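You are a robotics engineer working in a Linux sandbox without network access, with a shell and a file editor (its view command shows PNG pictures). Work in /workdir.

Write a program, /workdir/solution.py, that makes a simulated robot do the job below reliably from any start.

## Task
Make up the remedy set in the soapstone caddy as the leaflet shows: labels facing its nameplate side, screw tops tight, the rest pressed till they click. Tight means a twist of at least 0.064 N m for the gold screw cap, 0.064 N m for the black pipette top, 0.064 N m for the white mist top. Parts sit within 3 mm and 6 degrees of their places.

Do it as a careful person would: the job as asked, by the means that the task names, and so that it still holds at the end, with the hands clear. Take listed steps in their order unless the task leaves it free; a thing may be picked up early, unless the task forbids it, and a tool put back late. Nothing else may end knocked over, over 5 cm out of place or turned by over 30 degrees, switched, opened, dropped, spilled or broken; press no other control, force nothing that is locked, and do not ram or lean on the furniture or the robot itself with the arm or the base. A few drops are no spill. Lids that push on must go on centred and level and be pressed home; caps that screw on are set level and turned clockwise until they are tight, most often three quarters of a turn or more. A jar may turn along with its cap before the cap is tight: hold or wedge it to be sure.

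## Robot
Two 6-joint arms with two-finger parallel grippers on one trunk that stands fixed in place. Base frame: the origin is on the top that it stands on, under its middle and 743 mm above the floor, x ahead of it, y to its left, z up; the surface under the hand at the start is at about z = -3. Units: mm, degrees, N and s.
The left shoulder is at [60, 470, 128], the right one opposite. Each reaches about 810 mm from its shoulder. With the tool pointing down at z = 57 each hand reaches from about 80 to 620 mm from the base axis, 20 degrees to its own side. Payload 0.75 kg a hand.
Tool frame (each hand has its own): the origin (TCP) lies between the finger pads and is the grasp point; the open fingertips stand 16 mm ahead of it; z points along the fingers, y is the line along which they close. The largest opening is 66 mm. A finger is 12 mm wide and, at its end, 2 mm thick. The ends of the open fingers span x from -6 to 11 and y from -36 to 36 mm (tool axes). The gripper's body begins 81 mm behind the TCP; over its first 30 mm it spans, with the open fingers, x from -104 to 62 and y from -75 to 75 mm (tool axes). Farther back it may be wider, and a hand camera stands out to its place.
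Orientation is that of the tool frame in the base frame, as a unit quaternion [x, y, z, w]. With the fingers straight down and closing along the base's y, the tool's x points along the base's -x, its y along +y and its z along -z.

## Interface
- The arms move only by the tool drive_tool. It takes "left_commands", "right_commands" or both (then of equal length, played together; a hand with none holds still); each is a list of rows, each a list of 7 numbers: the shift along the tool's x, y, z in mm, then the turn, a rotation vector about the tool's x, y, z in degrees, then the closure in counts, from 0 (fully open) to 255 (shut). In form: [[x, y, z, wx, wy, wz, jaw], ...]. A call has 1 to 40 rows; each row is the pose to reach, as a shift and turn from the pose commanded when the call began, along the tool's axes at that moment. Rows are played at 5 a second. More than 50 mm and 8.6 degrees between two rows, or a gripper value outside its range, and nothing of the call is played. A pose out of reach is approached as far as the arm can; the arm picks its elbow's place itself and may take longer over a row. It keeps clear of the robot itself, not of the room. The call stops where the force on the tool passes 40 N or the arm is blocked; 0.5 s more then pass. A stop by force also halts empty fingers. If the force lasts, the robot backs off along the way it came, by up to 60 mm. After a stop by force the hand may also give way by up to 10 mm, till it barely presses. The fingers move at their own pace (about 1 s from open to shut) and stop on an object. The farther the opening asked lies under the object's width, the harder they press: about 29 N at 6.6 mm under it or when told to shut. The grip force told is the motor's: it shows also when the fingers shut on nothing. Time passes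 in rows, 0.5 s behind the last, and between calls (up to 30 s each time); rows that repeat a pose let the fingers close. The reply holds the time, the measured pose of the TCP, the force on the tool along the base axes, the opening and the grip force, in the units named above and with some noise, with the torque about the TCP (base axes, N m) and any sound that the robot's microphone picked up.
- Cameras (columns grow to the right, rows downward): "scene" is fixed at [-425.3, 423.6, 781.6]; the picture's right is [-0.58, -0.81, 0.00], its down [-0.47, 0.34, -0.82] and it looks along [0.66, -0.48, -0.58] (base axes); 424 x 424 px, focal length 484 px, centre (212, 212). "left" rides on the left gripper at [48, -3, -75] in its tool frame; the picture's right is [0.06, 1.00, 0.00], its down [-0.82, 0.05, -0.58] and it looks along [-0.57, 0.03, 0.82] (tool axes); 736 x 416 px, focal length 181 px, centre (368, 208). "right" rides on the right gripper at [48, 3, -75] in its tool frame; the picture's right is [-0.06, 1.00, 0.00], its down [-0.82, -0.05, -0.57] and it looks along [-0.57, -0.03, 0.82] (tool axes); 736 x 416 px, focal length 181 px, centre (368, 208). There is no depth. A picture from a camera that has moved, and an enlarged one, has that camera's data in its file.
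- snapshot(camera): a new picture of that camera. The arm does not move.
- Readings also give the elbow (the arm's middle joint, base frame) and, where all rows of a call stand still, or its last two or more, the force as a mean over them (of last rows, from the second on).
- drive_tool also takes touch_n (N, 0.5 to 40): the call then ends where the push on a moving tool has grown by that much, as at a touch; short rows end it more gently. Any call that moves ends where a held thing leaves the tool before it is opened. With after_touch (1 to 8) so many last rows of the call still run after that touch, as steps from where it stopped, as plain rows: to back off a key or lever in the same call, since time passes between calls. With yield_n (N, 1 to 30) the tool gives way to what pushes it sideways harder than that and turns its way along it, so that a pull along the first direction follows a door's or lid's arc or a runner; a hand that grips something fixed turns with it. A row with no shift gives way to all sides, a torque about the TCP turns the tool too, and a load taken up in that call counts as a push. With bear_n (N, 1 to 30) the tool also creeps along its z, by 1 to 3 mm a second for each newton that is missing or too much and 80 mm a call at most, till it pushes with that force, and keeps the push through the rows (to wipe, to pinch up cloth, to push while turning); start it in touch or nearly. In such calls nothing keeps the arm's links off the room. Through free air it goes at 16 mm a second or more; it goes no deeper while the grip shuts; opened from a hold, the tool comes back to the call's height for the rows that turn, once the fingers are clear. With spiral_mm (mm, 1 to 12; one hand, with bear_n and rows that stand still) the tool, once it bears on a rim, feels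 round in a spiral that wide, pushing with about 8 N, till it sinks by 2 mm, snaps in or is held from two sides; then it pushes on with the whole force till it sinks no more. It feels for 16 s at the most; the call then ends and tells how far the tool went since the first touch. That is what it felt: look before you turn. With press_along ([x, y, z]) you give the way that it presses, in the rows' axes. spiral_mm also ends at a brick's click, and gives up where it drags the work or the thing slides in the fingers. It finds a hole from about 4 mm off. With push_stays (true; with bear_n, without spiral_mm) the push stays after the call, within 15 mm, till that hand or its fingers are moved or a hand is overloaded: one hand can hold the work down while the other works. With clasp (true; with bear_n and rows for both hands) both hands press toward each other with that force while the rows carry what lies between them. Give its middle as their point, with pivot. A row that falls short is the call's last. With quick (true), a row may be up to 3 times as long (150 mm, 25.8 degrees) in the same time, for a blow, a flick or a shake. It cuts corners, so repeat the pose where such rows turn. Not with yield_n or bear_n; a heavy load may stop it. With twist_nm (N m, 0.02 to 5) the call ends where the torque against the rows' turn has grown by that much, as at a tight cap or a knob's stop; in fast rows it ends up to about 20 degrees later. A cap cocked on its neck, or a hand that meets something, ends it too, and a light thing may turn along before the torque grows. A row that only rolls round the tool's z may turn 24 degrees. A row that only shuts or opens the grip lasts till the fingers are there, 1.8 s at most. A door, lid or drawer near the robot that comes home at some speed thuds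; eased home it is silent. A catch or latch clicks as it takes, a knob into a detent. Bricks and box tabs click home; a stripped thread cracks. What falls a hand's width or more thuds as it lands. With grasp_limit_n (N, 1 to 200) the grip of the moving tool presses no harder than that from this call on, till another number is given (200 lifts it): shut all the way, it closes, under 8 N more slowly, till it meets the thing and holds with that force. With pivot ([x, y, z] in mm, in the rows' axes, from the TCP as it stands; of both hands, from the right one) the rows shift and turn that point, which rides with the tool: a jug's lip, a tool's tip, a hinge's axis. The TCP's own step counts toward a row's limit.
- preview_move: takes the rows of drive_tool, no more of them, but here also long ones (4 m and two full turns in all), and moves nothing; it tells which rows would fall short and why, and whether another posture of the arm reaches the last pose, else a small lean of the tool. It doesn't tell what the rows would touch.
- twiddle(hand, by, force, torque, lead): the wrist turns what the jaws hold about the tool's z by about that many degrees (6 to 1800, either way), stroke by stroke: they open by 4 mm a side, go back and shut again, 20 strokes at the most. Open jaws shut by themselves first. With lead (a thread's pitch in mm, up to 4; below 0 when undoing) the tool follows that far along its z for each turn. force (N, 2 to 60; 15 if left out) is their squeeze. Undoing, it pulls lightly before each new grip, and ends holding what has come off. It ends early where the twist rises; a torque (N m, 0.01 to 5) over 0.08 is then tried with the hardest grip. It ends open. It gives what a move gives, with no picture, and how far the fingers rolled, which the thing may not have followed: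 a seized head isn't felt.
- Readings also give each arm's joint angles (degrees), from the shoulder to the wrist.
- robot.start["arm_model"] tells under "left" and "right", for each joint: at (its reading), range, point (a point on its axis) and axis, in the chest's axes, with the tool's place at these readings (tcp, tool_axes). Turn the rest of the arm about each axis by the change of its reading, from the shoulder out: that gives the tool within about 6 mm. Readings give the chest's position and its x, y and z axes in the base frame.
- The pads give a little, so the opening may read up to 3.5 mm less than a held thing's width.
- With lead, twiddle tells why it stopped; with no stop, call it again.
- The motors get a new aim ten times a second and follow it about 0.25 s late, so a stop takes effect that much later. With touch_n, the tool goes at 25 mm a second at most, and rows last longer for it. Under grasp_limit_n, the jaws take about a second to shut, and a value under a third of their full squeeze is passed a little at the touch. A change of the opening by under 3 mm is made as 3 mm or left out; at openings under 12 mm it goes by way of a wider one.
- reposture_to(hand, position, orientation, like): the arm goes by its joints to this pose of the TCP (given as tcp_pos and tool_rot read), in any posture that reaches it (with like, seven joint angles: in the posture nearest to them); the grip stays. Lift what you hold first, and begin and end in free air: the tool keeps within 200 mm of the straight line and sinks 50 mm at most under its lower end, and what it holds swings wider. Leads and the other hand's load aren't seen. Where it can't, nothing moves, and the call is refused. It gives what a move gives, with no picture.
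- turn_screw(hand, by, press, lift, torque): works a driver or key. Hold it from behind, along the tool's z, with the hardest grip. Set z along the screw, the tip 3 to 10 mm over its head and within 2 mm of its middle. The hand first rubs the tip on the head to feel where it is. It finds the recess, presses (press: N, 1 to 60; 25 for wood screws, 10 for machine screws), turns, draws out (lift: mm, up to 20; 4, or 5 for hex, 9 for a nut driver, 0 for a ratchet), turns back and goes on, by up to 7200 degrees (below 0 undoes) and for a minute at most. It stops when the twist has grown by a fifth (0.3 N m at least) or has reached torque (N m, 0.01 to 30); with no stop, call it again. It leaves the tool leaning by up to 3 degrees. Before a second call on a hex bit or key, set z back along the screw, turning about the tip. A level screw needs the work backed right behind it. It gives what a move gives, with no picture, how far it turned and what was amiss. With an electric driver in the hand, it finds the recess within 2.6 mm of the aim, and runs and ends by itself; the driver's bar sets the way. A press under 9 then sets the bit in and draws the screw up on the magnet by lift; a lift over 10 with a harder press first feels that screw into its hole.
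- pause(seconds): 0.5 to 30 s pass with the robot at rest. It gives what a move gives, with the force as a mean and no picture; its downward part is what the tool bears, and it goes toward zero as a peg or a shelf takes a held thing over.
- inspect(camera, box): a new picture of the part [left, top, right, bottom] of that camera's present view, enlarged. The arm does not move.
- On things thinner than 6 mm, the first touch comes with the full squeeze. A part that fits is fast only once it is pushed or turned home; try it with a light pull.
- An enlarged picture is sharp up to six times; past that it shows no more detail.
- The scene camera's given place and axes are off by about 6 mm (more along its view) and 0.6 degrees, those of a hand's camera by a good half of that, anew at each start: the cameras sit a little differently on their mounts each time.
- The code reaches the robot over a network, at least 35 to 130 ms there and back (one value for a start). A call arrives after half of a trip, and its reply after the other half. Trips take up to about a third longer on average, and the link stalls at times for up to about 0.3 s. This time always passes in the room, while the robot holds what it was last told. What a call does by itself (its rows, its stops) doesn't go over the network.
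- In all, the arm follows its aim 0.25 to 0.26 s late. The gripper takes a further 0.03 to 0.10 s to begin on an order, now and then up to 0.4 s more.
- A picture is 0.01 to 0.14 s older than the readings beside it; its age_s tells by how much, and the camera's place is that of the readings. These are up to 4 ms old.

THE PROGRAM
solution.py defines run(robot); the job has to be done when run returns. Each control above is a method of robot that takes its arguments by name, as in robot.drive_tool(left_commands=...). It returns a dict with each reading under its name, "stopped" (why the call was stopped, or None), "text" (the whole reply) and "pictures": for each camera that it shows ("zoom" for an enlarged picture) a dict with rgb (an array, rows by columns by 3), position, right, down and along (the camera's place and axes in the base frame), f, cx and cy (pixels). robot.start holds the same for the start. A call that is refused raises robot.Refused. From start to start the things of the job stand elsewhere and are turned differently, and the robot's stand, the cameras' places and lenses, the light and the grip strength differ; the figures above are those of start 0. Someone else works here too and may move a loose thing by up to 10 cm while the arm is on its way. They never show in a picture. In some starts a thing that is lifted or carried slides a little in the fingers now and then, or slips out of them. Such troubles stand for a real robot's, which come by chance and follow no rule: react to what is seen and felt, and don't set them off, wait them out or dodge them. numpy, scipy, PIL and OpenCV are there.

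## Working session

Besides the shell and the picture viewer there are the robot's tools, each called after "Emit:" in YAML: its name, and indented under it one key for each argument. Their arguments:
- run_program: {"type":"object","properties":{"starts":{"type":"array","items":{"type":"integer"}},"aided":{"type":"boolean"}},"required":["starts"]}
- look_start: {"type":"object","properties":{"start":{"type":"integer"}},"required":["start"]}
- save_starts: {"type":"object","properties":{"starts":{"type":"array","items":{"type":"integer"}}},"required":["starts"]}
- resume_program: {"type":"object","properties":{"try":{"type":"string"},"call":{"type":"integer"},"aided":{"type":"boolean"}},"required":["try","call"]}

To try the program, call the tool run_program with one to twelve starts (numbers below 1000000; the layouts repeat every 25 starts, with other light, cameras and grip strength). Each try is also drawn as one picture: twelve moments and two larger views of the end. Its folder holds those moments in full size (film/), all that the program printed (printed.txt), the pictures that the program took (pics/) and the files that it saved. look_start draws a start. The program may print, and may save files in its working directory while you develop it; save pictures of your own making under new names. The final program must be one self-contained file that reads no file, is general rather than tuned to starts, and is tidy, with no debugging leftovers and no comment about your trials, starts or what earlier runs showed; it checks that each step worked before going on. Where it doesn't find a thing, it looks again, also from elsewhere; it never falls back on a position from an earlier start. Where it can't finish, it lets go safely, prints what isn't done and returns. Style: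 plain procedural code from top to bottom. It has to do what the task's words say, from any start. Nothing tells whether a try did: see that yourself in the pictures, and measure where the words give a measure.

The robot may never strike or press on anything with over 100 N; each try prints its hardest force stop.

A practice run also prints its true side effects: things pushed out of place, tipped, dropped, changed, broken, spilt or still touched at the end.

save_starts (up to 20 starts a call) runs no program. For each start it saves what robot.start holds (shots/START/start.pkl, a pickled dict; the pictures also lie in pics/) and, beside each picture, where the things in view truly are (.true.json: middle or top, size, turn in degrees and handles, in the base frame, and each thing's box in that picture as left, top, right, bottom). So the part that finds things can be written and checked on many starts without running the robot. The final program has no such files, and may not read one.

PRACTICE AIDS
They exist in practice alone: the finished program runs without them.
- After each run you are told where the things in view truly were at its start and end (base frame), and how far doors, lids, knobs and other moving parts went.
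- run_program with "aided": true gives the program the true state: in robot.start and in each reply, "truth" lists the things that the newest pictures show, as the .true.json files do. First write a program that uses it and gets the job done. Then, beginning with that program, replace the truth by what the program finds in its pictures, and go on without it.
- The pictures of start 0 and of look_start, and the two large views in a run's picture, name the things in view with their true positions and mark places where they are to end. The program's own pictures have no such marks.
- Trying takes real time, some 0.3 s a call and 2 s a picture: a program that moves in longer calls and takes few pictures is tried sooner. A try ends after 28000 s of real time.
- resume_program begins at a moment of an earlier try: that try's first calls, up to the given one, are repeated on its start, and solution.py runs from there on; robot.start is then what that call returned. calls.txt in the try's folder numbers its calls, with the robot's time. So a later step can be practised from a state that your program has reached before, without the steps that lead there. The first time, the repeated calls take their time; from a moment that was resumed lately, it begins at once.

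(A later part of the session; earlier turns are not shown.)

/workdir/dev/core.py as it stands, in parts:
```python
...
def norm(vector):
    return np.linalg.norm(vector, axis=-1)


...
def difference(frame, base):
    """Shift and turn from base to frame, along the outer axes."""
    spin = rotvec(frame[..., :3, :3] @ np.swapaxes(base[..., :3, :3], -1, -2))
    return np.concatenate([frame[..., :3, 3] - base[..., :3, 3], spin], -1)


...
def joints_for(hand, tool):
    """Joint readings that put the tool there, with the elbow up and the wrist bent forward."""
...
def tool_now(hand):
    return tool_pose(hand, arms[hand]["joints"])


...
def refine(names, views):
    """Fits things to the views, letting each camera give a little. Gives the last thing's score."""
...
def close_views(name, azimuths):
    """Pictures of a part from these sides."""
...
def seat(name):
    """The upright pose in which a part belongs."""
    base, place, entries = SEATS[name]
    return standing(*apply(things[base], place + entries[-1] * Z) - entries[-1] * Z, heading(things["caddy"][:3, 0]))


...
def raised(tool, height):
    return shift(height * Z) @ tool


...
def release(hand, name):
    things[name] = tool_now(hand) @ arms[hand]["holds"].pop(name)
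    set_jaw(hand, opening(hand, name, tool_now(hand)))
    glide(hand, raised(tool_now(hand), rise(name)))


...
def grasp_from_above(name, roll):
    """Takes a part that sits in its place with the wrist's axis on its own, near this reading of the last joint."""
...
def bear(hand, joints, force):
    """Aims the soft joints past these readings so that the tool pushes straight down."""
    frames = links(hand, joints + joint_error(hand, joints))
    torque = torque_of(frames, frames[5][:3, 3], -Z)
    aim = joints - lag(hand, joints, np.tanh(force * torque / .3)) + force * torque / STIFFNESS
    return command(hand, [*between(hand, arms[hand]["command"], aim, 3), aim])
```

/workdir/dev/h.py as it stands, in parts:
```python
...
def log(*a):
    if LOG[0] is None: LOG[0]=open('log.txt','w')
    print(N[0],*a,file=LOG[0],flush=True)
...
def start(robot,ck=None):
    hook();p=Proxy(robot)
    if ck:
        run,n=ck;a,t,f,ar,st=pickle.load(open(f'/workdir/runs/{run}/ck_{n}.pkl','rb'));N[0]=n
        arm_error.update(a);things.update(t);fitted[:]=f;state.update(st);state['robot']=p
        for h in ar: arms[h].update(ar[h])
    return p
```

```bash
cd /workdir/runs; cat 026*/log.txt | cut -c1-250
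```

```text
445   fit grasp 0.51 [ 0.3  0.1 -0.   0.1 -0.2 -0. ]
447   settle [-0.23 -0.73 -0.67] [-0.1  0.   0.4]
448   jaw 0 27.4 27.8 [ 303.2 -101.1   80.7] t179.7
448 CHECKPOINT grip
478 10 20 30 40 50 60 70 80 90 100 110 120 130 140 150 160 170 180 190 200 210 220 230 240 250 260 270 280 290 300
478 -0.2 -0.2 -0.3 -0.3 -0.3 -0.4 -0.3 -0.3 -0.4 -0.4 -0.5 -0.5 -0.5 -0.5 -0.7 -0.8 -0.8 -0.8 -0.7 -0.7 -0.5 -0.5 -0.5 -0.5 -0.5 -0.5 -0.5 -0.5 -0.4 -0.4
478 0.1 0.2 0.2 0.3 0.2 0.2 0.3 0.3 0.3 0.3 0.4 0.4 0.3 0.4 0.3 0.3 0.3 0.4 0.4 0.4 0.3 0.4 0.5 0.5 0.5 0.5 0.3 0.3 0.3 0.3
478 -0.1 -0.2 -0.2 -0.3 -0.4 -0.4 -0.6 -0.6 -0.7 -0.9 -0.9 -1 -1.1 -1.2 -1.3 -1.4 -1.5 -1.6 -1.7 -1.7 -1.9 -2 -2.1 -2.1 -2.2 -2.3 -2.7 -2.8 -2.9 -3
478 -0.4 -0.6 -0.4 -0.3 -0.4 -0.7 -0.7 -0.5 -0.8 -0.6 -0.7 -0.5 -0.8 -0.4 -0.8 -0.4 -0.6 -0.9 -0.7 -0.8 -0.7 -0.8 -0.4 -0.7 -0.5 -0.5 -0.3 -0.6 -0.3 -0.4
478 5 10 9 7 12 8 9 6 8 9 5 9 6 8 8 11 6 8 7 8 8 10 5 5 5 4 5 6 7 4
478 27.4 27.4 27.4 27.4 27.4 27.4 27.4 27.4 27.4 27.4 27.4 27.4 27.4 27.4 27.4 27.4 27.4 27.4 27.4 27.4 27.4 27.4 27.4 27.4 27.4 27.4 27.4 27.4 27.4 27.4
479   jaw 43 43.4 0.0 [ 302.9 -100.8   77.6] t179.8
486   refine ['red bottle', 'mist top'] 0.60 [ 303.2 -100.9   57. ] t0.2 true ([306.0, -100.0, 57.0], 154.0, 0)
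486 RESULT mist top [ 0.1 -0.1  1.1 -0.1  0.1 -3.9]
488   fit grasp 0.51 [-0.1  0.1 -0.1  0.1 -0.1  0. ]
490   settle [ 0.22  0.19 -0.44] [ 0.3 -0.2  0.1]
491   jaw 0 27.4 28.2 [ 303.5 -100.8   78.6] t179.5
491 CHECKPOINT grip
509 10 20 30 40 50 60 70 80 90 100 110 120 130 140 150 160 170 180
509 -0 0 0 0 -0.1 -0.1 -0.2 -0 -0.1 -0.1 -0.2 -0.2 -0.3 -0.4 -0.4 -0.4 -0.5 -0.5
509 0.1 0 -0.1 -0.2 -0.2 -0.2 -0.4 -0.5 -0.5 -0.2 -0.2 -0.2 -0.1 -0.1 -0.1 0 0.1 0.1
509 -0.1 -0.2 -0.3 -0.4 -0.4 -0.6 -0.6 -0.8 -0.9 -1.2 -1.3 -1.4 -1.4 -1.5 -1.6 -1.7 -1.8 -1.9
509 -0.5 -0.4 -0.2 -0.2 -0.2 -0.4 -0.3 -0.2 -0.1 -0.2 -0.3 -0.2 -0.5 -0.3 -0.4 -0.4 -0.3 -0.6
509 7 1 2 2 5 7 6 8 0 8 7 5 7 7 5 5 5 7
509 27.4 27.4 27.4 27.4 27.4 27.4 27.4 27.4 27.4 27.4 27.4 27.4 27.4 27.4 27.4 27.4 27.4 27.4
510   jaw 43 43.4 0.2 [ 302.8 -100.9   75.9] t179.7
517   refine ['red bottle', 'mist top'] 0.61 [ 303.7 -100.2   55.3] t0.2 true ([307.0, -99.0, 56.0], -25.0, 0)
517 RESULT mist top [-0.1 -0.2 -0.3 -0.2  0.1 -3.4]
519   fit grasp 0.55 [ 0.3 -0.4 -0.2  0.1 -0.1 -0. ]
526   settle [0.62 0.39 0.24] [ 0.2 -0.2  0.2]
527   jaw 0 24.4 27.7 [284.7 -43.6  81.8] t179.7
527 CHECKPOINT grip
557 10 20 30 40 50 60 70 80 90 100 110 120 130 140 150 160 170 180 190 200 210 220 230 240 250 260 270 280 290 300
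557 -0.2 -0.3 -0.3 -0.3 -0.3 -0.4 -0.3 -0.4 -0.4 -0.5 -0.6 -0.7 -0.7 -0.8 -0.8 -0.9 -0.9 -0.9 -0.9 -0.8 -0.9 -0.8 -0.8 -0.8 -0.8 -0.7 -0.7 -0.7 -0.7 -0.6
557 -0 -0 -0 -0 -0 0 0 0 0 0 0 0.1 0.1 0.1 0.1 0.1 0.1 0.1 0.2 0.4 0.3 0.4 0.3 0.3 0.3 0 0 0 0 0.1
557 -0.3 -0.3 -0.4 -0.5 -0.6 -0.8 -0.8 -0.9 -1 -1 -1.1 -1.4 -1.4 -1.5 -1.6 -1.7 -1.8 -1.8 -1.8 -1.9 -1.9 -2 -2.1 -2.3 -2.3 -2.4 -2.5 -2.5 -2.6 -2.7
557 -0.7 -0.5 -0.7 -0.5 -0.6 -0.5 -0.3 -0.6 -0.5 -0.6 -0.4 -0.7 -0.4 -0.3 -0.6 -0.4 -0.7 -0.3 -0.6 -0.4 -0.8 -0.5 -0.4 -0.5 -0.6 -0.9 -0.7 -0.8 -0.5 -0.3
557 5 3 3 5 7 8 4 4 5 8 8 5 6 5 7 6 9 6 5 7 3 7 8 7 7 3 2 5 6 8
557 24.4 24.4 24.4 24.4 24.4 24.4 24.4 24.4 24.4 24.4 24.4 24.4 24.4 24.4 24.4 24.4 24.4 24.4 24.4 24.4 24.4 24.4 24.4 24.4 24.4 24.4 24.4 24.4 24.4 24.4
558   jaw 40 40.5 0.1 [284.4 -43.7  78.4] t179.8
565   refine ['green bottle', 'pipette'] 0.57 [284.1 -43.4  59.7] t0.5 true ([287.0, -42.0, 60.0], -115.0, 0)
565 RESULT pipette [-0.1 -0.1  1.3 -0.2  0.5 -3. ]
567   fit grasp 0.55 [-0.1  0.1 -0.2  0.1 -0.1 -0. ]
570   settle [-0.22 -0.18  1.15] [-0.3 -0.3 -0.2]
571   jaw 0 24.4 28.0 [283.8 -43.4  80.4] t179.6
571 CHECKPOINT grip
589 10 20 30 40 50 60 70 80 90 100 110 120 130 140 150 160 170 180
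589 -0.1 -0.2 -0.2 -0.3 -0.3 -0.3 -0.3 -0.4 -0.4 -0.4 -0.4 -0.5 -0.5 -0.4 -0.4 -0.4 -0.3 -0.4
589 0.2 0.2 0.2 0.1 -0 -0 0 0 0 0 0.1 0.1 0.1 0.2 0.2 0.1 0.2 0.2
589 -0.3 -0.4 -0.4 -0.5 -0.4 -0.4 -0.5 -0.6 -0.7 -0.8 -0.8 -0.9 -1 -1.2 -1.2 -1.3 -1.4 -1.4
589 -0.5 -0.6 -0.5 -0.8 -0.4 -0.5 -0.6 -0.5 -0.4 -0.7 -0.6 -0.7 -0.4 -0.7 -0.4 -0.5 -0.6 -0.6
589 8 8 8 9 10 7 5 9 7 8 8 8 5 10 7 8 7 12
589 24.4 24.4 24.4 24.4 24.4 24.4 24.4 24.4 24.4 24.4 24.4 24.4 24.4 24.4 24.4 24.4 24.4 24.4
590   jaw 40 40.5 0.0 [283.  -44.1  77.7] t179.5
597   refine ['green bottle', 'pipette'] 0.57 [284.3 -43.8  57.8] t0.5 true ([288.0, -42.0, 58.0], 66.0, 0)
597 RESULT pipette [-0.  -0.1 -0.2 -0.1  0.5 -0.3]
```

```bash
cd /workdir/dev; cat > ../solution.py <<'E'
import sys; sys.path.insert(0,'/workdir/dev')
import h
from h import *
def run(robot):
    robot=start(robot,('026_start102',571));c=core;hand='right'
    for n,pre in (('pipette',180),('mist top',0)):
        b=SEATS[n][0]
        if not pre: hand=c.grasp_from_above(n,-165)
        q=arms[hand]['joints'];T=tool_now(hand);R=[]
        for a in [*range(30,pre+1,30),*range(pre+5,pre+150,5)]:
            roll=q[5]+a
            if roll>173: break
            j=joints_for(hand,raised(T,tool_now(hand)[2,3]-T[2,3]));j[5]=roll;r=bear(hand,j,2)
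            R.append([a,*difference(tool_now(hand),T)[:3].round(1),(arms[hand]['joints']-j)[5].round(1),100*LAST[hand+'_ft_torque'][2],arms[hand]['width']])
            if r or norm(R[-1][1:3])>3: break
        for row in np.array(R).T: log(' '.join('%g'%v for v in row))
        c.release(hand,n);things[n]=raised(seat(n),-1);c.refine([b,n],close_views(n,(130,230)));log('RESULT',n,difference(things[n],seat(n)).round(1))
E
```

```text
(no output)
```

Emit:
resume_program:
  try: "026_start102"
  call: 571
  aided: true

```text
start 102: the program ran to its end; ended at 1134 s after 72 calls; force stops 0; side effects: none; picture: runs/027_start102/film.png
truly, at the start (base frame, mm): soapstone caddy middle [299.0, -76.0, 12.0], turned -71.0 degrees; blue square bottle middle [350.0, 281.0, 36.0], turned -91.0 degrees; green square bottle middle [312.0, 127.0, 36.0], turned -105.0 degrees; red square bottle middle [269.0, 271.0, 36.0], turned 57.0 degrees; open balm tin middle [268.0, 213.0, 15.0], turned -91.0 degrees; roller ball insert middle [164.0, -346.0, 2.0], turned -104.0 degrees; gold screw cap middle [271.0, -262.0, 15.0], turned -161.0 degrees; black pipette top middle [244.0, -511.0, 11.0], turned -129.0 degrees; white mist top middle [313.0, -352.0, 54.0], turned -94.0 degrees; red dust cap middle [497.0, -345.0, 8.0], turned 61.0 degrees; orange tin lid middle [64.0, -172.0, 1.0], turned -31.0 degrees; leaflet middle [529.0, -45.0, 127.0], turned -97.0 degrees; bottle board middle [308.0, 212.0, -1.0], turned -91.0 degrees; cap holder middle [271.0, -349.0, 26.0], turned -94.0 degrees; purple cloth middle [540.0, 321.0, 13.0], its own corners [[572.0, 358.0, -3.0], [604.0, 234.0, -5.0], [530.0, 346.0, 35.0], [505.0, 423.0, -5.0]], 27% lying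 open; yellow t-shirt middle [322.0, 475.0, 29.0], its own corners (two of the hem, then the upper outer ends) [[261.0, 476.0, -4.0], [319.0, 478.0, -4.0], [350.0, 380.0, -4.0], [283.0, 548.0, -4.0]], the middle of its top edge [404.0, 455.0, -4.0], 19% lying open
truly, at the end (base frame, mm): soapstone caddy middle [299.0, -76.0, 12.0], turned -71.0 degrees; blue square bottle middle [268.0, 15.0, 39.0], turned -71.0 degrees; green square bottle middle [287.0, -42.0, 39.0], turned -71.0 degrees; red square bottle middle [306.0, -99.0, 39.0], turned -71.0 degrees; open balm tin middle [328.0, -164.0, 35.0], turned 114.0 degrees; roller ball insert middle [268.0, 15.0, 77.0], turned 40.0 degrees; gold screw cap middle [270.0, -259.0, 15.0], turned 90.0 degrees; black pipette top middle [287.0, -42.0, 58.0], turned 5.0 degrees; white mist top middle [306.0, -99.0, 55.0], turned -86.0 degrees; red dust cap middle [497.0, -345.0, 8.0], turned 61.0 degrees; orange tin lid middle [328.0, -164.0, 45.0], turned 33.0 degrees; yellow t-shirt middle [322.0, 475.0, 29.0], its own corners (two of the hem, then the upper outer ends) [[261.0, 476.0, -4.0], [319.0, 478.0, -4.0], [350.0, 380.0, -4.0], [283.0, 548.0, -4.0]], the middle of its top edge [404.0, 455.0, -4.0], 19% lying open; cap holder middle [271.0, -349.0, 26.0], turned -94.0 degrees; leaflet middle [529.0, -45.0, 127.0], turned -97.0 degrees; bottle board middle [308.0, 212.0, -1.0], turned -91.0 degrees; purple cloth middle [540.0, 321.0, 13.0], its own corners [[572.0, 358.0, -3.0], [604.0, 234.0, -5.0], [530.0, 346.0, 35.0], [505.0, 423.0, -5.0]], 27% lying open
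```

```bash
cd /workdir/runs; cat 027*/log.txt | cut -c1-250
```

```text
597 30 60 90 120 150 180 185 190 195 200 205 210 215 220 225 230 235 240 245 250 255 260 265 270 275 280
597 -0.2 -0.3 -0.3 -0.4 -0.4 -0.1 -0.1 -0 -0.1 -0.1 -0 -0 -0 0.4 0.3 0.3 0.3 0.3 0.3 0.2 0.2 -0.3 -0.9 -1.2 -1.2 -1.4
597 -0 0.5 0.4 0.3 0.3 0.2 0.2 0.2 0.3 0.3 0.2 0.3 0.2 0.1 0.1 0.1 0.1 0.1 0.1 0 0.1 0.4 1.1 1.4 2.1 2.9
597 -0.3 -0.9 -1 -1.2 -1.4 -1.6 -1.6 -1.7 -1.7 -1.7 -1.8 -1.8 -1.9 -2.1 -2.1 -2.1 -2.1 -2.1 -2.2 -2.3 -2.4 -2.6 -2.6 -2.4 -2.6 -2.3
597 -0.5 -0.5 -0.8 -0.5 -0.5 -0.8 -0.8 -0.9 -0.1 -0.6 -0.9 -0.9 -0.8 -0.8 -0.6 -1 -0.8 -1 -1.1 -0.9 -1.4 -2 -2 -0.9 -1.3 -1.4
597 8 2 8 7 8 8 9 4 1 9 10 4 9 9 11 13 16 19 19 14 32 45 37 17 32 35
597 24.4 24.4 24.4 24.4 24.4 24.4 24.4 24.4 24.4 24.4 24.4 24.4 24.4 24.4 24.4 24.4 24.4 24.4 24.4 23.9 23.8 23.9 24.2 23.9 23.7 23.5
598   jaw 40 40.5 0.2 [282.3 -41.   77.8] t179.3
605   refine ['green bottle', 'pipette'] 0.58 [284.  -43.2  57.5] t0.3 true ([287.0, -42.0, 58.0], 5.0, 0)
605 RESULT pipette [ 0.  -0.  -0.7 -0.1  0.3 -0.5]
607   fit grasp 0.44 [-0.4  0.1  0.   0.2 -0.1  0. ]
610   settle [-0.17 -0.37  0.09] [-0.2  0.1  0. ]
611   jaw 0 27.2 28.1 [ 303.1 -100.5   77.4] t180.0
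635 5 10 15 20 25 30 35 40 45 50 55 60 65 70 75 80 85 90 95 100 105 110 115 120
635 -0.2 -0.2 -0.2 -0.2 -0.3 -0.3 -0.3 -0.3 -0.3 -0.3 -0.3 -0.3 -0.3 -0.1 -0 0.1 0.3 0.4 0.6 0.9 0.6 -0 -0.3 -0.7
635 0.3 0.2 0.3 0.3 0.3 0.3 0.3 0.3 0.3 0.3 0.3 0.3 0.4 0.4 0.3 0.3 0.2 0.1 -0.3 -1 -2.1 -2.3 -2.8 -3.5
635 -0.1 -0.2 -0.2 -0.2 -0.3 -0.3 -0.3 -0.3 -0.4 -0.4 -0.4 -0.5 -0.5 -0.6 -0.8 -1 -1.4 -1.5 -1.7 -2 -2.5 -2.6 -2.7 -2.8
635 -0.1 -0.4 -0.5 -0.5 -0.4 -0.4 -0.2 -0.6 -0.6 -0.8 -0.8 -0.7 -1.3 -1.8 -1.6 -1.1 -0.4 -1.5 -1.9 -1.7 -1.6 -1 -2.2 -2.2
635 6 8 8 8 8 5 9 10 14 17 19 22 29 42 34 23 4 31 43 41 38 29 44 53
635 27.2 27.2 27.2 27.2 27.2 27.2 27.2 27.2 27.2 27.2 27.2 27.2 27.2 27.3 27.4 27.4 26.9 26.7 26.7 27.2 27.3 26.7 26.5 26.5
636   jaw 43 43.5 0.0 [ 301.8 -104.    73.7] t178.9
643   refine ['red bottle', 'mist top'] 0.63 [302.8 -99.6  55.7] t0.2 true ([306.0, -99.0, 55.0], -86.0, 0)
643 RESULT mist top [-0.  -0.3 -0.9 -0.1  0.2  0.3]
```

```bash
cd /workdir; wc -l src/*.py dev/*.py; cat src/a_geom.py src/b_shapes.py src/e_motion.py
```

```text
   146 src/a_geom.py
    96 src/b_shapes.py
   152 src/c_vision.py
    33 src/d_calib.py
   139 src/e_motion.py
    99 src/f_paths.py
   218 src/g_look.py
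    96 src/h_study.py
   107 src/i_plan.py
   102 src/j_handle.py
    21 src/k_fasten.py
     2 dev/build.py
    23 dev/c1.py
    17 dev/c2.py
  1207 dev/core.py
    14 dev/d1.py
    16 dev/ds.py
    53 dev/dv.py
    14 dev/ed.py
     7 dev/f1.py
    15 dev/f2.py
    14 dev/g1.py
    16 dev/g2.py
    71 dev/g3.py
    33 dev/g4.py
    11 dev/g5.py
    15 dev/g6.py
    78 dev/h.py
    19 dev/k1.py
    63 dev/kin.py
    10 dev/l1.py
    27 dev/l2.py
    20 dev/l3.py
     5 dev/l4.py
     8 dev/m1.py
     5 dev/m2.py
    12 dev/m3.py
    12 dev/mont.py
    17 dev/o1.py
    24 dev/o2.py
    21 dev/p1.py
     5 dev/p2.py
    14 dev/p3.py
    10 dev/pl1.py
    12 dev/pl2.py
    20 dev/s1.py
     8 dev/t2.py
     7 dev/t3.py
    12 dev/t4.py
    13 dev/truth.py
  3159 total
"""Makes up the remedy set in the soapstone caddy. Units: mm, degrees, N, N m, s."""
import cv2
import numpy as np
from scipy.optimize import least_squares
from scipy.sparse.csgraph import dijkstra
from scipy.spatial import cKDTree
from scipy.spatial.transform import Rotation

# ---------------------------------------------------------------- poses

X, Y, Z = np.eye(3)


def rot(vector):
    vector = np.radians(vector)
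    return Rotation.from_rotvec(vector.reshape(-1, 3)).as_matrix().reshape(vector.shape + (3,))


def rotvec(matrix):
    return np.degrees(Rotation.from_matrix(matrix.reshape(-1, 3, 3)).as_rotvec()).reshape(matrix.shape[:-1])


def pose(matrix, point=(0, 0, 0)):
    point = np.asarray(point, float)
    result = np.zeros(np.broadcast_shapes(matrix.shape[:-2], point.shape[:-1]) + (4, 4))
    result[..., :3, :3], result[..., :3, 3], result[..., 3, 3] = matrix, point, 1
    return result


def shift(vector):
    return pose(np.eye(3), vector)


def turn(axis, angle):
    return pose(rot(np.multiply.outer(angle, axis)))


def inverse(frame):
    return np.linalg.inv(frame)


def apply(frame, points):
    return np.asarray(points, float) @ np.swapaxes(frame[..., :3, :3], -1, -2) + (
        frame[..., None, :3, 3] if np.ndim(points) > 1 else frame[..., :3, 3])


def norm(vector):
    return np.linalg.norm(vector, axis=-1)


def unit(vector):
    return vector / np.maximum(norm(vector), 1e-9)[..., None]


def wrap(angle):
    return (angle + 180) % 360 - 180


def heading(vector):
    return np.degrees(np.arctan2(vector[..., 1], vector[..., 0]))


def tilt(frame):
    return np.degrees(np.arccos(np.clip(frame[..., 2, 2], -1, 1)))


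def difference(frame, base):
    """Shift and turn from base to frame, along the outer axes."""
    spin = rotvec(frame[..., :3, :3] @ np.swapaxes(base[..., :3, :3], -1, -2))
    return np.concatenate([frame[..., :3, 3] - base[..., :3, 3], spin], -1)


def nudged(frame, step):
    return pose(rot(step[..., 3:]) @ frame[..., :3, :3], frame[..., :3, 3] + step[..., :3])


# ---------------------------------------------------------------- the arms

HANDS = ("right", "left")
SHOULDER = {"left": np.array([60., 470, 128]), "right": np.array([60., -470, 128])}
JOINT_SIGNS = {"left": np.array([-1, 1, 1, -1, 1, -1]), "right": np.ones(6)}
JOINT_AXES = np.array([Z, Y, Y, Z, Y, Z])
UPPER_ARM, FOREARM, HAND_LENGTH = np.array([59.55, 0, 300]), 300, 199.7
JOINT_LOW = np.array([-130, -70, 36, -130, 14, -173])
JOINT_HIGH = np.array([130, 68, 170, 130, 123, 173])
CAMERA_MOUNT = {"left": pose(rot([-28.09, -26.45, 83.63]), [48.2, -3, -75]),
                "right": pose(rot([-26.88, -28.53, 90.2]), [48.2, 3, -75])}

# Per arm: six joint offsets, six joints' sag under weight, the camera's shift and turn on its mount.
ERROR_SPREAD = np.array([1, 1, 1, 2, 2, 3, .001, .05, .1, .7, .7, .001, 2.5, 2.5, 2.5, .25, .25, .25])
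arm_error = {hand: np.zeros(18) for hand in HANDS}


def links(hand, joints):
    """Frames of the six links; the last one is the tool's."""
    frame, frames = np.eye(4), []
    for k, offset in enumerate((SHOULDER[hand], 0 * Z, UPPER_ARM, FOREARM * Z, 0 * Z, HAND_LENGTH * Z)):
        frame = frame @ pose(rot(joints[..., k, None] * JOINT_AXES[k]), offset)
        frames.append(frame)
    return frames


def torque_of(frames, point, force):
    """Torques about the joints of these links from a force at a point."""
    return np.stack([np.sum(np.cross(point - frame[..., :3, 3], force) * (frame[..., :3, :3] @ axis), -1) / 1000
                     for frame, axis in zip(frames, JOINT_AXES)], -1)


def weight_torque(hand, joints):
    frames = links(hand, joints)
    masses = ((1, .8, .7 * UPPER_ARM), (2, .75, FOREARM / 2 * Z), (5, .7, [-10, 0, -110]))
    return sum(torque_of(frames, apply(frames[k], centre), -9.81 * mass * Z) * (np.arange(6) <= k)
               for k, mass, centre in masses)


def joint_error(hand, joints):
    """By how much the joints truly stand beyond their readings."""
    return arm_error[hand][:6] + arm_error[hand][6:12] * weight_torque(hand, joints)


def tool_pose(hand, joints):
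    return links(hand, joints + joint_error(hand, joints))[5]


def camera_mount(hand):
    return nudged(CAMERA_MOUNT[hand], arm_error[hand][12:])


def joints_for(hand, tool):
    """Joint readings that put the tool there, with the elbow up and the wrist bent forward."""
    wrist = apply(tool, -HAND_LENGTH * Z) - SHOULDER[hand]
    span, upper = norm(wrist), norm(UPPER_ARM)
    crook = np.degrees(np.arctan2(UPPER_ARM[0], UPPER_ARM[2]))
    at_shoulder, at_elbow, from_above = np.degrees(np.arccos(np.clip(
        [(upper ** 2 + span ** 2 - FOREARM ** 2) / (2 * upper * span),
         (upper ** 2 + FOREARM ** 2 - span ** 2) / (2 * upper * FOREARM), wrist[..., 2] / span], -1, 1)))
    arm = [heading(wrist), from_above - at_shoulder - crook, 180 - at_elbow + crook]
    rest = turn(Y, -arm[1] - arm[2]) @ turn(Z, -arm[0]) @ tool
    joints = np.stack(arm + [heading(rest[..., :2, 2]), tilt(rest), wrap(180 - heading(rest[..., 2, :2]))], -1)
    return joints - joint_error(hand, joints - joint_error(hand, joints))


def joint_room(joints):
    return np.minimum(joints - JOINT_LOW, JOINT_HIGH - joints).min(-1)


# ---------------------------------------------------------------- the things

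def solid(profile, half=(0, 0), centre=(0, 0)):
    """A profile of (radius, height) swept round a rectangle; walls run up outside and down inside."""
    return np.array(profile, float), np.array(half, float), np.array(centre, float)


def slab(low, high, half):
    return solid([(0, low), (.01, low), (.01, high), (0, high)], half)


def cap(radius, height, bore):
    return solid([(bore, 6), (bore, 0), (radius, 0), (radius, height - 1), (radius - 1, height), (0, height)])


def bottle(neck, bore):
    return [solid([(0, 0), (1.2, 0), (2.3, .5), (2.7, 1.5), (2.7, 49.6), (1.8, 51.7), (.01, 52.6), (0, 52.6)], (12.3, 12.3)),
            solid([(neck, 52.6), (neck, 66.4), (neck - .5, 67), (bore, 67), (bore, 52.6)])]


BOTTLES = ("blue bottle", "green bottle", "red bottle")
POCKETS = (-96, -36, 24)
POSTS = ((-70, 12, 60), (0, 13, 62), (70, 10, 22))
SHAPES = {
    "caddy": [slab(2.2, 28, (130, 38)), solid([(30, 28), (29.3, 28), (29.3, 34), (26.8, 34), (26.8, 28), (25, 28)], centre=(92, 0)),
              *[solid([(1, 28), (.01, 28), (.01, 11)], (16.8, 16.8), (x, 0)) for x in POCKETS]],
    "board": [slab(2, 8, (110, 80))],
    "holder": [slab(2, 8, (110, 80)), *[solid([(r, 8), (r, top), (0, top)], centre=(x, 42)) for x, r, top in POSTS]],
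    "leaflet": [solid([(0, -4), (.01, -4), (.01, 0), (0, 0)], (210, 153), (0, 153))],
    "wall": [solid([(.01, -2), (.01, 2), (0, 2)], (200, .1))],
    "tin": [solid([(0, 0), (24.8, 0), (24.8, 22), (24.5, 24), (22.5, 24), (22.5, 18.5), (0, 18.5)])],
    "roller": [solid([(0, 0), (4.6, 0), (5.4, 1.2), (5.4, 8.3), (7.6, 8.3), (7.6, 16.3), (5.6, 19.5), (4.6, 19.5), (3.5, 21.4),
                      (1.8, 22.5), (0, 22.8)])],
    "gold cap": [cap(12.1, 34, 9.4)],
    "pipette": [solid([(0, -44), (1.3, -44), (3.1, -36), (3.1, 6)]), cap(13, 17, 10.2),
                solid([(8, 17), (7.1, 17), (7.1, 36), (5.6, 40.5), (2.5, 42.5), (0, 42.5)])],
    "mist top": [solid([(0, -44), (2, -44), (2, 6)]), cap(14.5, 17.5, 11.7),
                 solid([(10, 17.5), (9.5, 17.5), (9.5, 22.5), (7, 22.5), (7, 37), (6, 38), (0, 38)])],
    "dust cap": [cap(12.5, 26, 10.5)],
    "lid": [cap(28.5, 12, 26)],
    "blue bottle": bottle(8, 5.5), "green bottle": bottle(9, 6.3), "red bottle": bottle(10.5, 6.6)}


def subdivided(points, counts):
    return np.vstack([np.linspace(a, b, int(count), endpoint=False)
                      for a, b, count in zip(points, points[1:], np.maximum(np.ceil(counts), 1))] + [points[-1:]])


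def mesh(profile, half, centre, step):
    """Surface points of a solid, by place on the profile and place round it."""
    angles = np.radians(np.arange(4)[:, None] * 90 + np.linspace(0, 90, 4 if half.any() else 13))
    corners = np.array([(1, 1), (-1, 1), (-1, -1), (1, -1)])[:, None] * half + centre + 0 * angles[..., None]
    ring = np.dstack([corners, np.cos(angles), np.sin(angles)]).reshape(-1, 4)
    ring = ring[norm(ring - np.roll(ring, 1, 0)) > 1e-6]
    ring = np.vstack([ring, ring[:1]])
    ring = subdivided(ring, norm(np.diff(ring[:, :2], axis=0)) / step)[:-1]
    radius, height = subdivided(profile, abs(np.diff(profile[:, 1])) / step).T[..., None, None]
    return np.dstack([ring[:, :2] + radius * ring[:, 2:], height + 0 * ring[:, :1]])


def edge_table(solids):
    """For each edge between facets: its middle, its run and the normals on its two sides."""
    rows = []
    for profile, half, centre in solids:
        here = mesh(profile, half, centre, 1.5 + half.max() / 25)
        beside = np.roll(here, -1, 1)
        normals = unit(np.cross(beside[1:] - here[:-1], here[1:] - beside[:-1]))
        for a, b, first, second in ((here[1:-1], beside[1:-1], normals[:-1], normals[1:]),
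                                    (here[:-1], here[1:], np.roll(normals, 1, 1), normals)):
            rows.append(np.stack([(a + b) / 2, b - a, first, second], 2)[(norm(first - second) > .01) & (norm(b - a) > .1)])
    return np.vstack(rows).transpose(1, 0, 2)


def inside(name, points):
    count, height = 0, points[..., 2]
    for profile, half, centre in SHAPES[name]:
        beyond = abs(points[..., :2] - centre) - half
        radius = norm(np.maximum(beyond, 0)) + np.minimum(beyond.max(-1), 0)
        for (r0, z0), (r1, z1) in zip(profile, profile[1:]):
            if z0 != z1:
                along = (height - z0) / (z1 - z0)
                count = count + np.sign(z1 - z0) * ((along >= 0) & (along < 1) & (radius < r0 + along * (r1 - r0) - .2 * np.sign(z1 - z0)))
    return count > 0


def filled(name):
    """Points all over and all through a thing."""
    grid = np.stack(np.meshgrid(*[np.arange(high - .5, low, -4) for low, high in BOUNDS[name].T]), -1)
    return np.vstack([EDGES[name][0][::3], grid[inside(name, grid)]])


EDGES = {name: edge_table(solids) for name, solids in SHAPES.items()}
BOUNDS = {name: np.array([edges[0].min(0), edges[0].max(0)]) for name, edges in EDGES.items()}
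CLOUDS = {name: filled(name) for name in SHAPES}


# ---------------------------------------------------------------- driving

# Per joint, where it comes to rest beyond its command: by itself, per N m of weight, and the same two against its way.
LAG_GUESS = np.array([[0, 0, -.17, 0], [0, .25, -.45, -.14], [0, .12, -.2, -.1], [0, 0, -.28, 0], [0, 0, -.25, 0], [0, 0, -.28, 0]])
STIFFNESS = np.radians([43, 265, 227, 10.6, 37, 10.4])
arms = {hand: {"jaw": 0, "lags": [[] for _ in range(6)], "lag": LAG_GUESS.copy(), "holds": {}} for hand in HANDS}
state = {"robot": None, "clicks": 0, "table": -4, "cloth": np.zeros((0, 3))}


def take_readings(reply):
    for hand, arm in arms.items():
        rounded = np.array(reply[hand + "_joint angles"])[[0, 1, 3, 4, 5, 6]] * JOINT_SIGNS[hand]
        read = pose(Rotation.from_quat(reply[hand + "_tool_rot"]).as_matrix(), reply[hand + "_tcp_pos"])
        tool = links(hand, rounded)[5]
        motion = difference(links(hand, rounded + .01 * np.eye(6))[5], tool) / .01
        arm["joints"] = rounded + np.linalg.solve(motion @ motion.T + 2 * np.eye(6), motion @ difference(read, tool))
        arm["width"] = reply[hand + "_width"]
        if reply.get("stopped"):
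            arm["command"], arm["astray"] = arm["joints"], True
    state["clicks"] += any(sound in str(reply.get("heard")) for sound in ("snap", "click"))
    return reply


def tool_now(hand):
    return tool_pose(hand, arms[hand]["joints"])


def lag_terms(hand, joints, way):
    weight = weight_torque(hand, joints)
    return np.stack(np.broadcast_arrays(1, weight, way, way * abs(weight)), -1)


def lag(hand, joints, way):
    return np.sum(lag_terms(hand, joints, way) * arms[hand]["lag"], -1)


def learn_lag(hand, way):
    arm = arms[hand]
    terms = lag_terms(hand, arm["joints"], way)
    for k in np.flatnonzero(way):
        arm["lags"][k].append([*terms[k], arm["joints"][k] - arm["command"][k] - terms[k] @ LAG_GUESS[k]])
        known = np.array(arm["lags"][k][-60:])
        known *= .97 ** np.arange(len(known))[::-1, None]
        arm["lag"][k] = LAG_GUESS[k] + np.linalg.solve(known[:, :4].T @ known[:, :4] + .5 * np.eye(4), known[:, :4].T @ known[:, 4])


def reposture(hand, joints):
    tool = links(hand, joints)[5]
    reply = take_readings(state["robot"].reposture_to(
        hand=hand, position=tool[:3, 3].tolist(), orientation=Rotation.from_matrix(tool[:3, :3]).as_quat().tolist(),
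        like=np.insert(joints * JOINT_SIGNS[hand], 2, 0).tolist()))
    arms[hand]["command"] = arms[hand]["joints"] if reply["stopped"] else joints
    arms[hand]["astray"] = False


def rows_for(hand, commands):
    steps = inverse(links(hand, arms[hand]["command"])[5]) @ links(hand, commands)[5]
    return {hand + "_commands": [[*row, arms[hand]["jaw"]] for row in difference(steps, np.eye(4)).tolist()]}


def allowed(hand, joints):
    """Asks whether the robot lets the arm go there, and a little lower."""
    path = np.linspace(arms[hand]["command"], joints_for(hand, shift(-7 * Z) @ tool_pose(hand, joints)), 5)[1:]
    path[:-1, 1] -= 15
    return "fall short" not in state["robot"].preview_move(**rows_for(hand, path))["text"]


def command(hand, commands, **options):
    """Plays joint commands as rows. Gives why they were cut short, or None."""
    arm = arms[hand]
    for first in range(0, len(commands), 40):
        batch = np.array(commands[first:first + 40])
        reply = take_readings(state["robot"].drive_tool(**rows_for(hand, batch), **options))
        trouble = reply["stopped"] or next((text for key, text in reply.items() if "out of reach" in key), None)
        arm["command"] = arm["joints"] if trouble else batch[-1]
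        if trouble:
            arm["astray"] = True
            return trouble
    return None


def between(hand, start, end, stride):
    """Joint readings along the straight way from start to end, a stride (mm) or 7.5 degrees apart at most."""
    tools = links(hand, np.linspace(start, end, 9))[5]
    steps = 8 * difference(tools[1:], tools[:-1])
    count = max(norm(steps[:, :3]).max() / stride, norm(steps[:, 3:]).max() / 7.5, abs(end - start).max() / 12)
    return np.linspace(start, end, int(count) + 2)[1:]


def follow(hand, waypoints, stride=40, free=True):
    """Leads the joints through waypoints, allowing for their sag and friction."""
    arm = arms[hand]
    start, commands = arm["joints"], [arm["command"]]
    for end in waypoints:
        way = np.sign(end - start) * (abs(end - start) > .03)
        commands.extend(between(hand, commands[-1], start - lag(hand, start, way), 45))
        path = between(hand, start, end, stride)
        commands.extend(path - lag(hand, path, way))
        origin, start = start, end
    trouble = command(hand, commands[1:] + commands[-1:] * 2)
    if trouble:
        raise RuntimeError(trouble)
    if free and abs(arm["joints"] - start).max() < 1.5:
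        learn_lag(hand, way * ((arm["joints"] - origin) * way > .5))


def glide(hand, tool, stride=15, free=True):
    """Moves the tool along a straight line."""
    way = difference(tool, tool_now(hand))
    waypoints = joints_for(hand, nudged(tool_now(hand), np.linspace(0, way, int(norm(way[:3]) / 35) + 2)[1:]))
    follow(hand, np.clip(waypoints, JOINT_LOW - 4, JOINT_HIGH + 2), stride, free)


def settle(hand, tool, point, tolerance):
    """Brings a point of the tool to its place. The wrist makes the last corrections while the arm stands."""
    for _ in range(14):
        joints = arms[hand]["joints"]
        error = apply(tool, point) - apply(tool_now(hand), point)
        if norm(error[:2]) < tolerance and abs(error[2]) < 1.3:
            return
        motion = (apply(tool_pose(hand, joints + np.eye(6)[3:5]), point) - apply(tool_now(hand), point)).T
        step = np.linalg.lstsq(motion[:2], error[:2], rcond=None)[0]
        if abs(step).max() < 1 and abs(error[2] - motion[2] @ step) < 1.3:
            follow(hand, [joints + step @ np.eye(6)[3:5]])
        else:
            follow(hand, [joints_for(hand, tool)], 6)


def jaw_for(width):
    return int(np.clip(255 * (1 - width / 66), 0, 255))


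def set_jaw(hand, width, **options):
    """Opens or shuts the fingers while the arm rests."""
    arm = arms[hand]
    arm["jaw"] = jaw_for(width)
    command(hand, [arm["joints"] - lag(hand, arm["joints"], 0)] * 6, **options)
```

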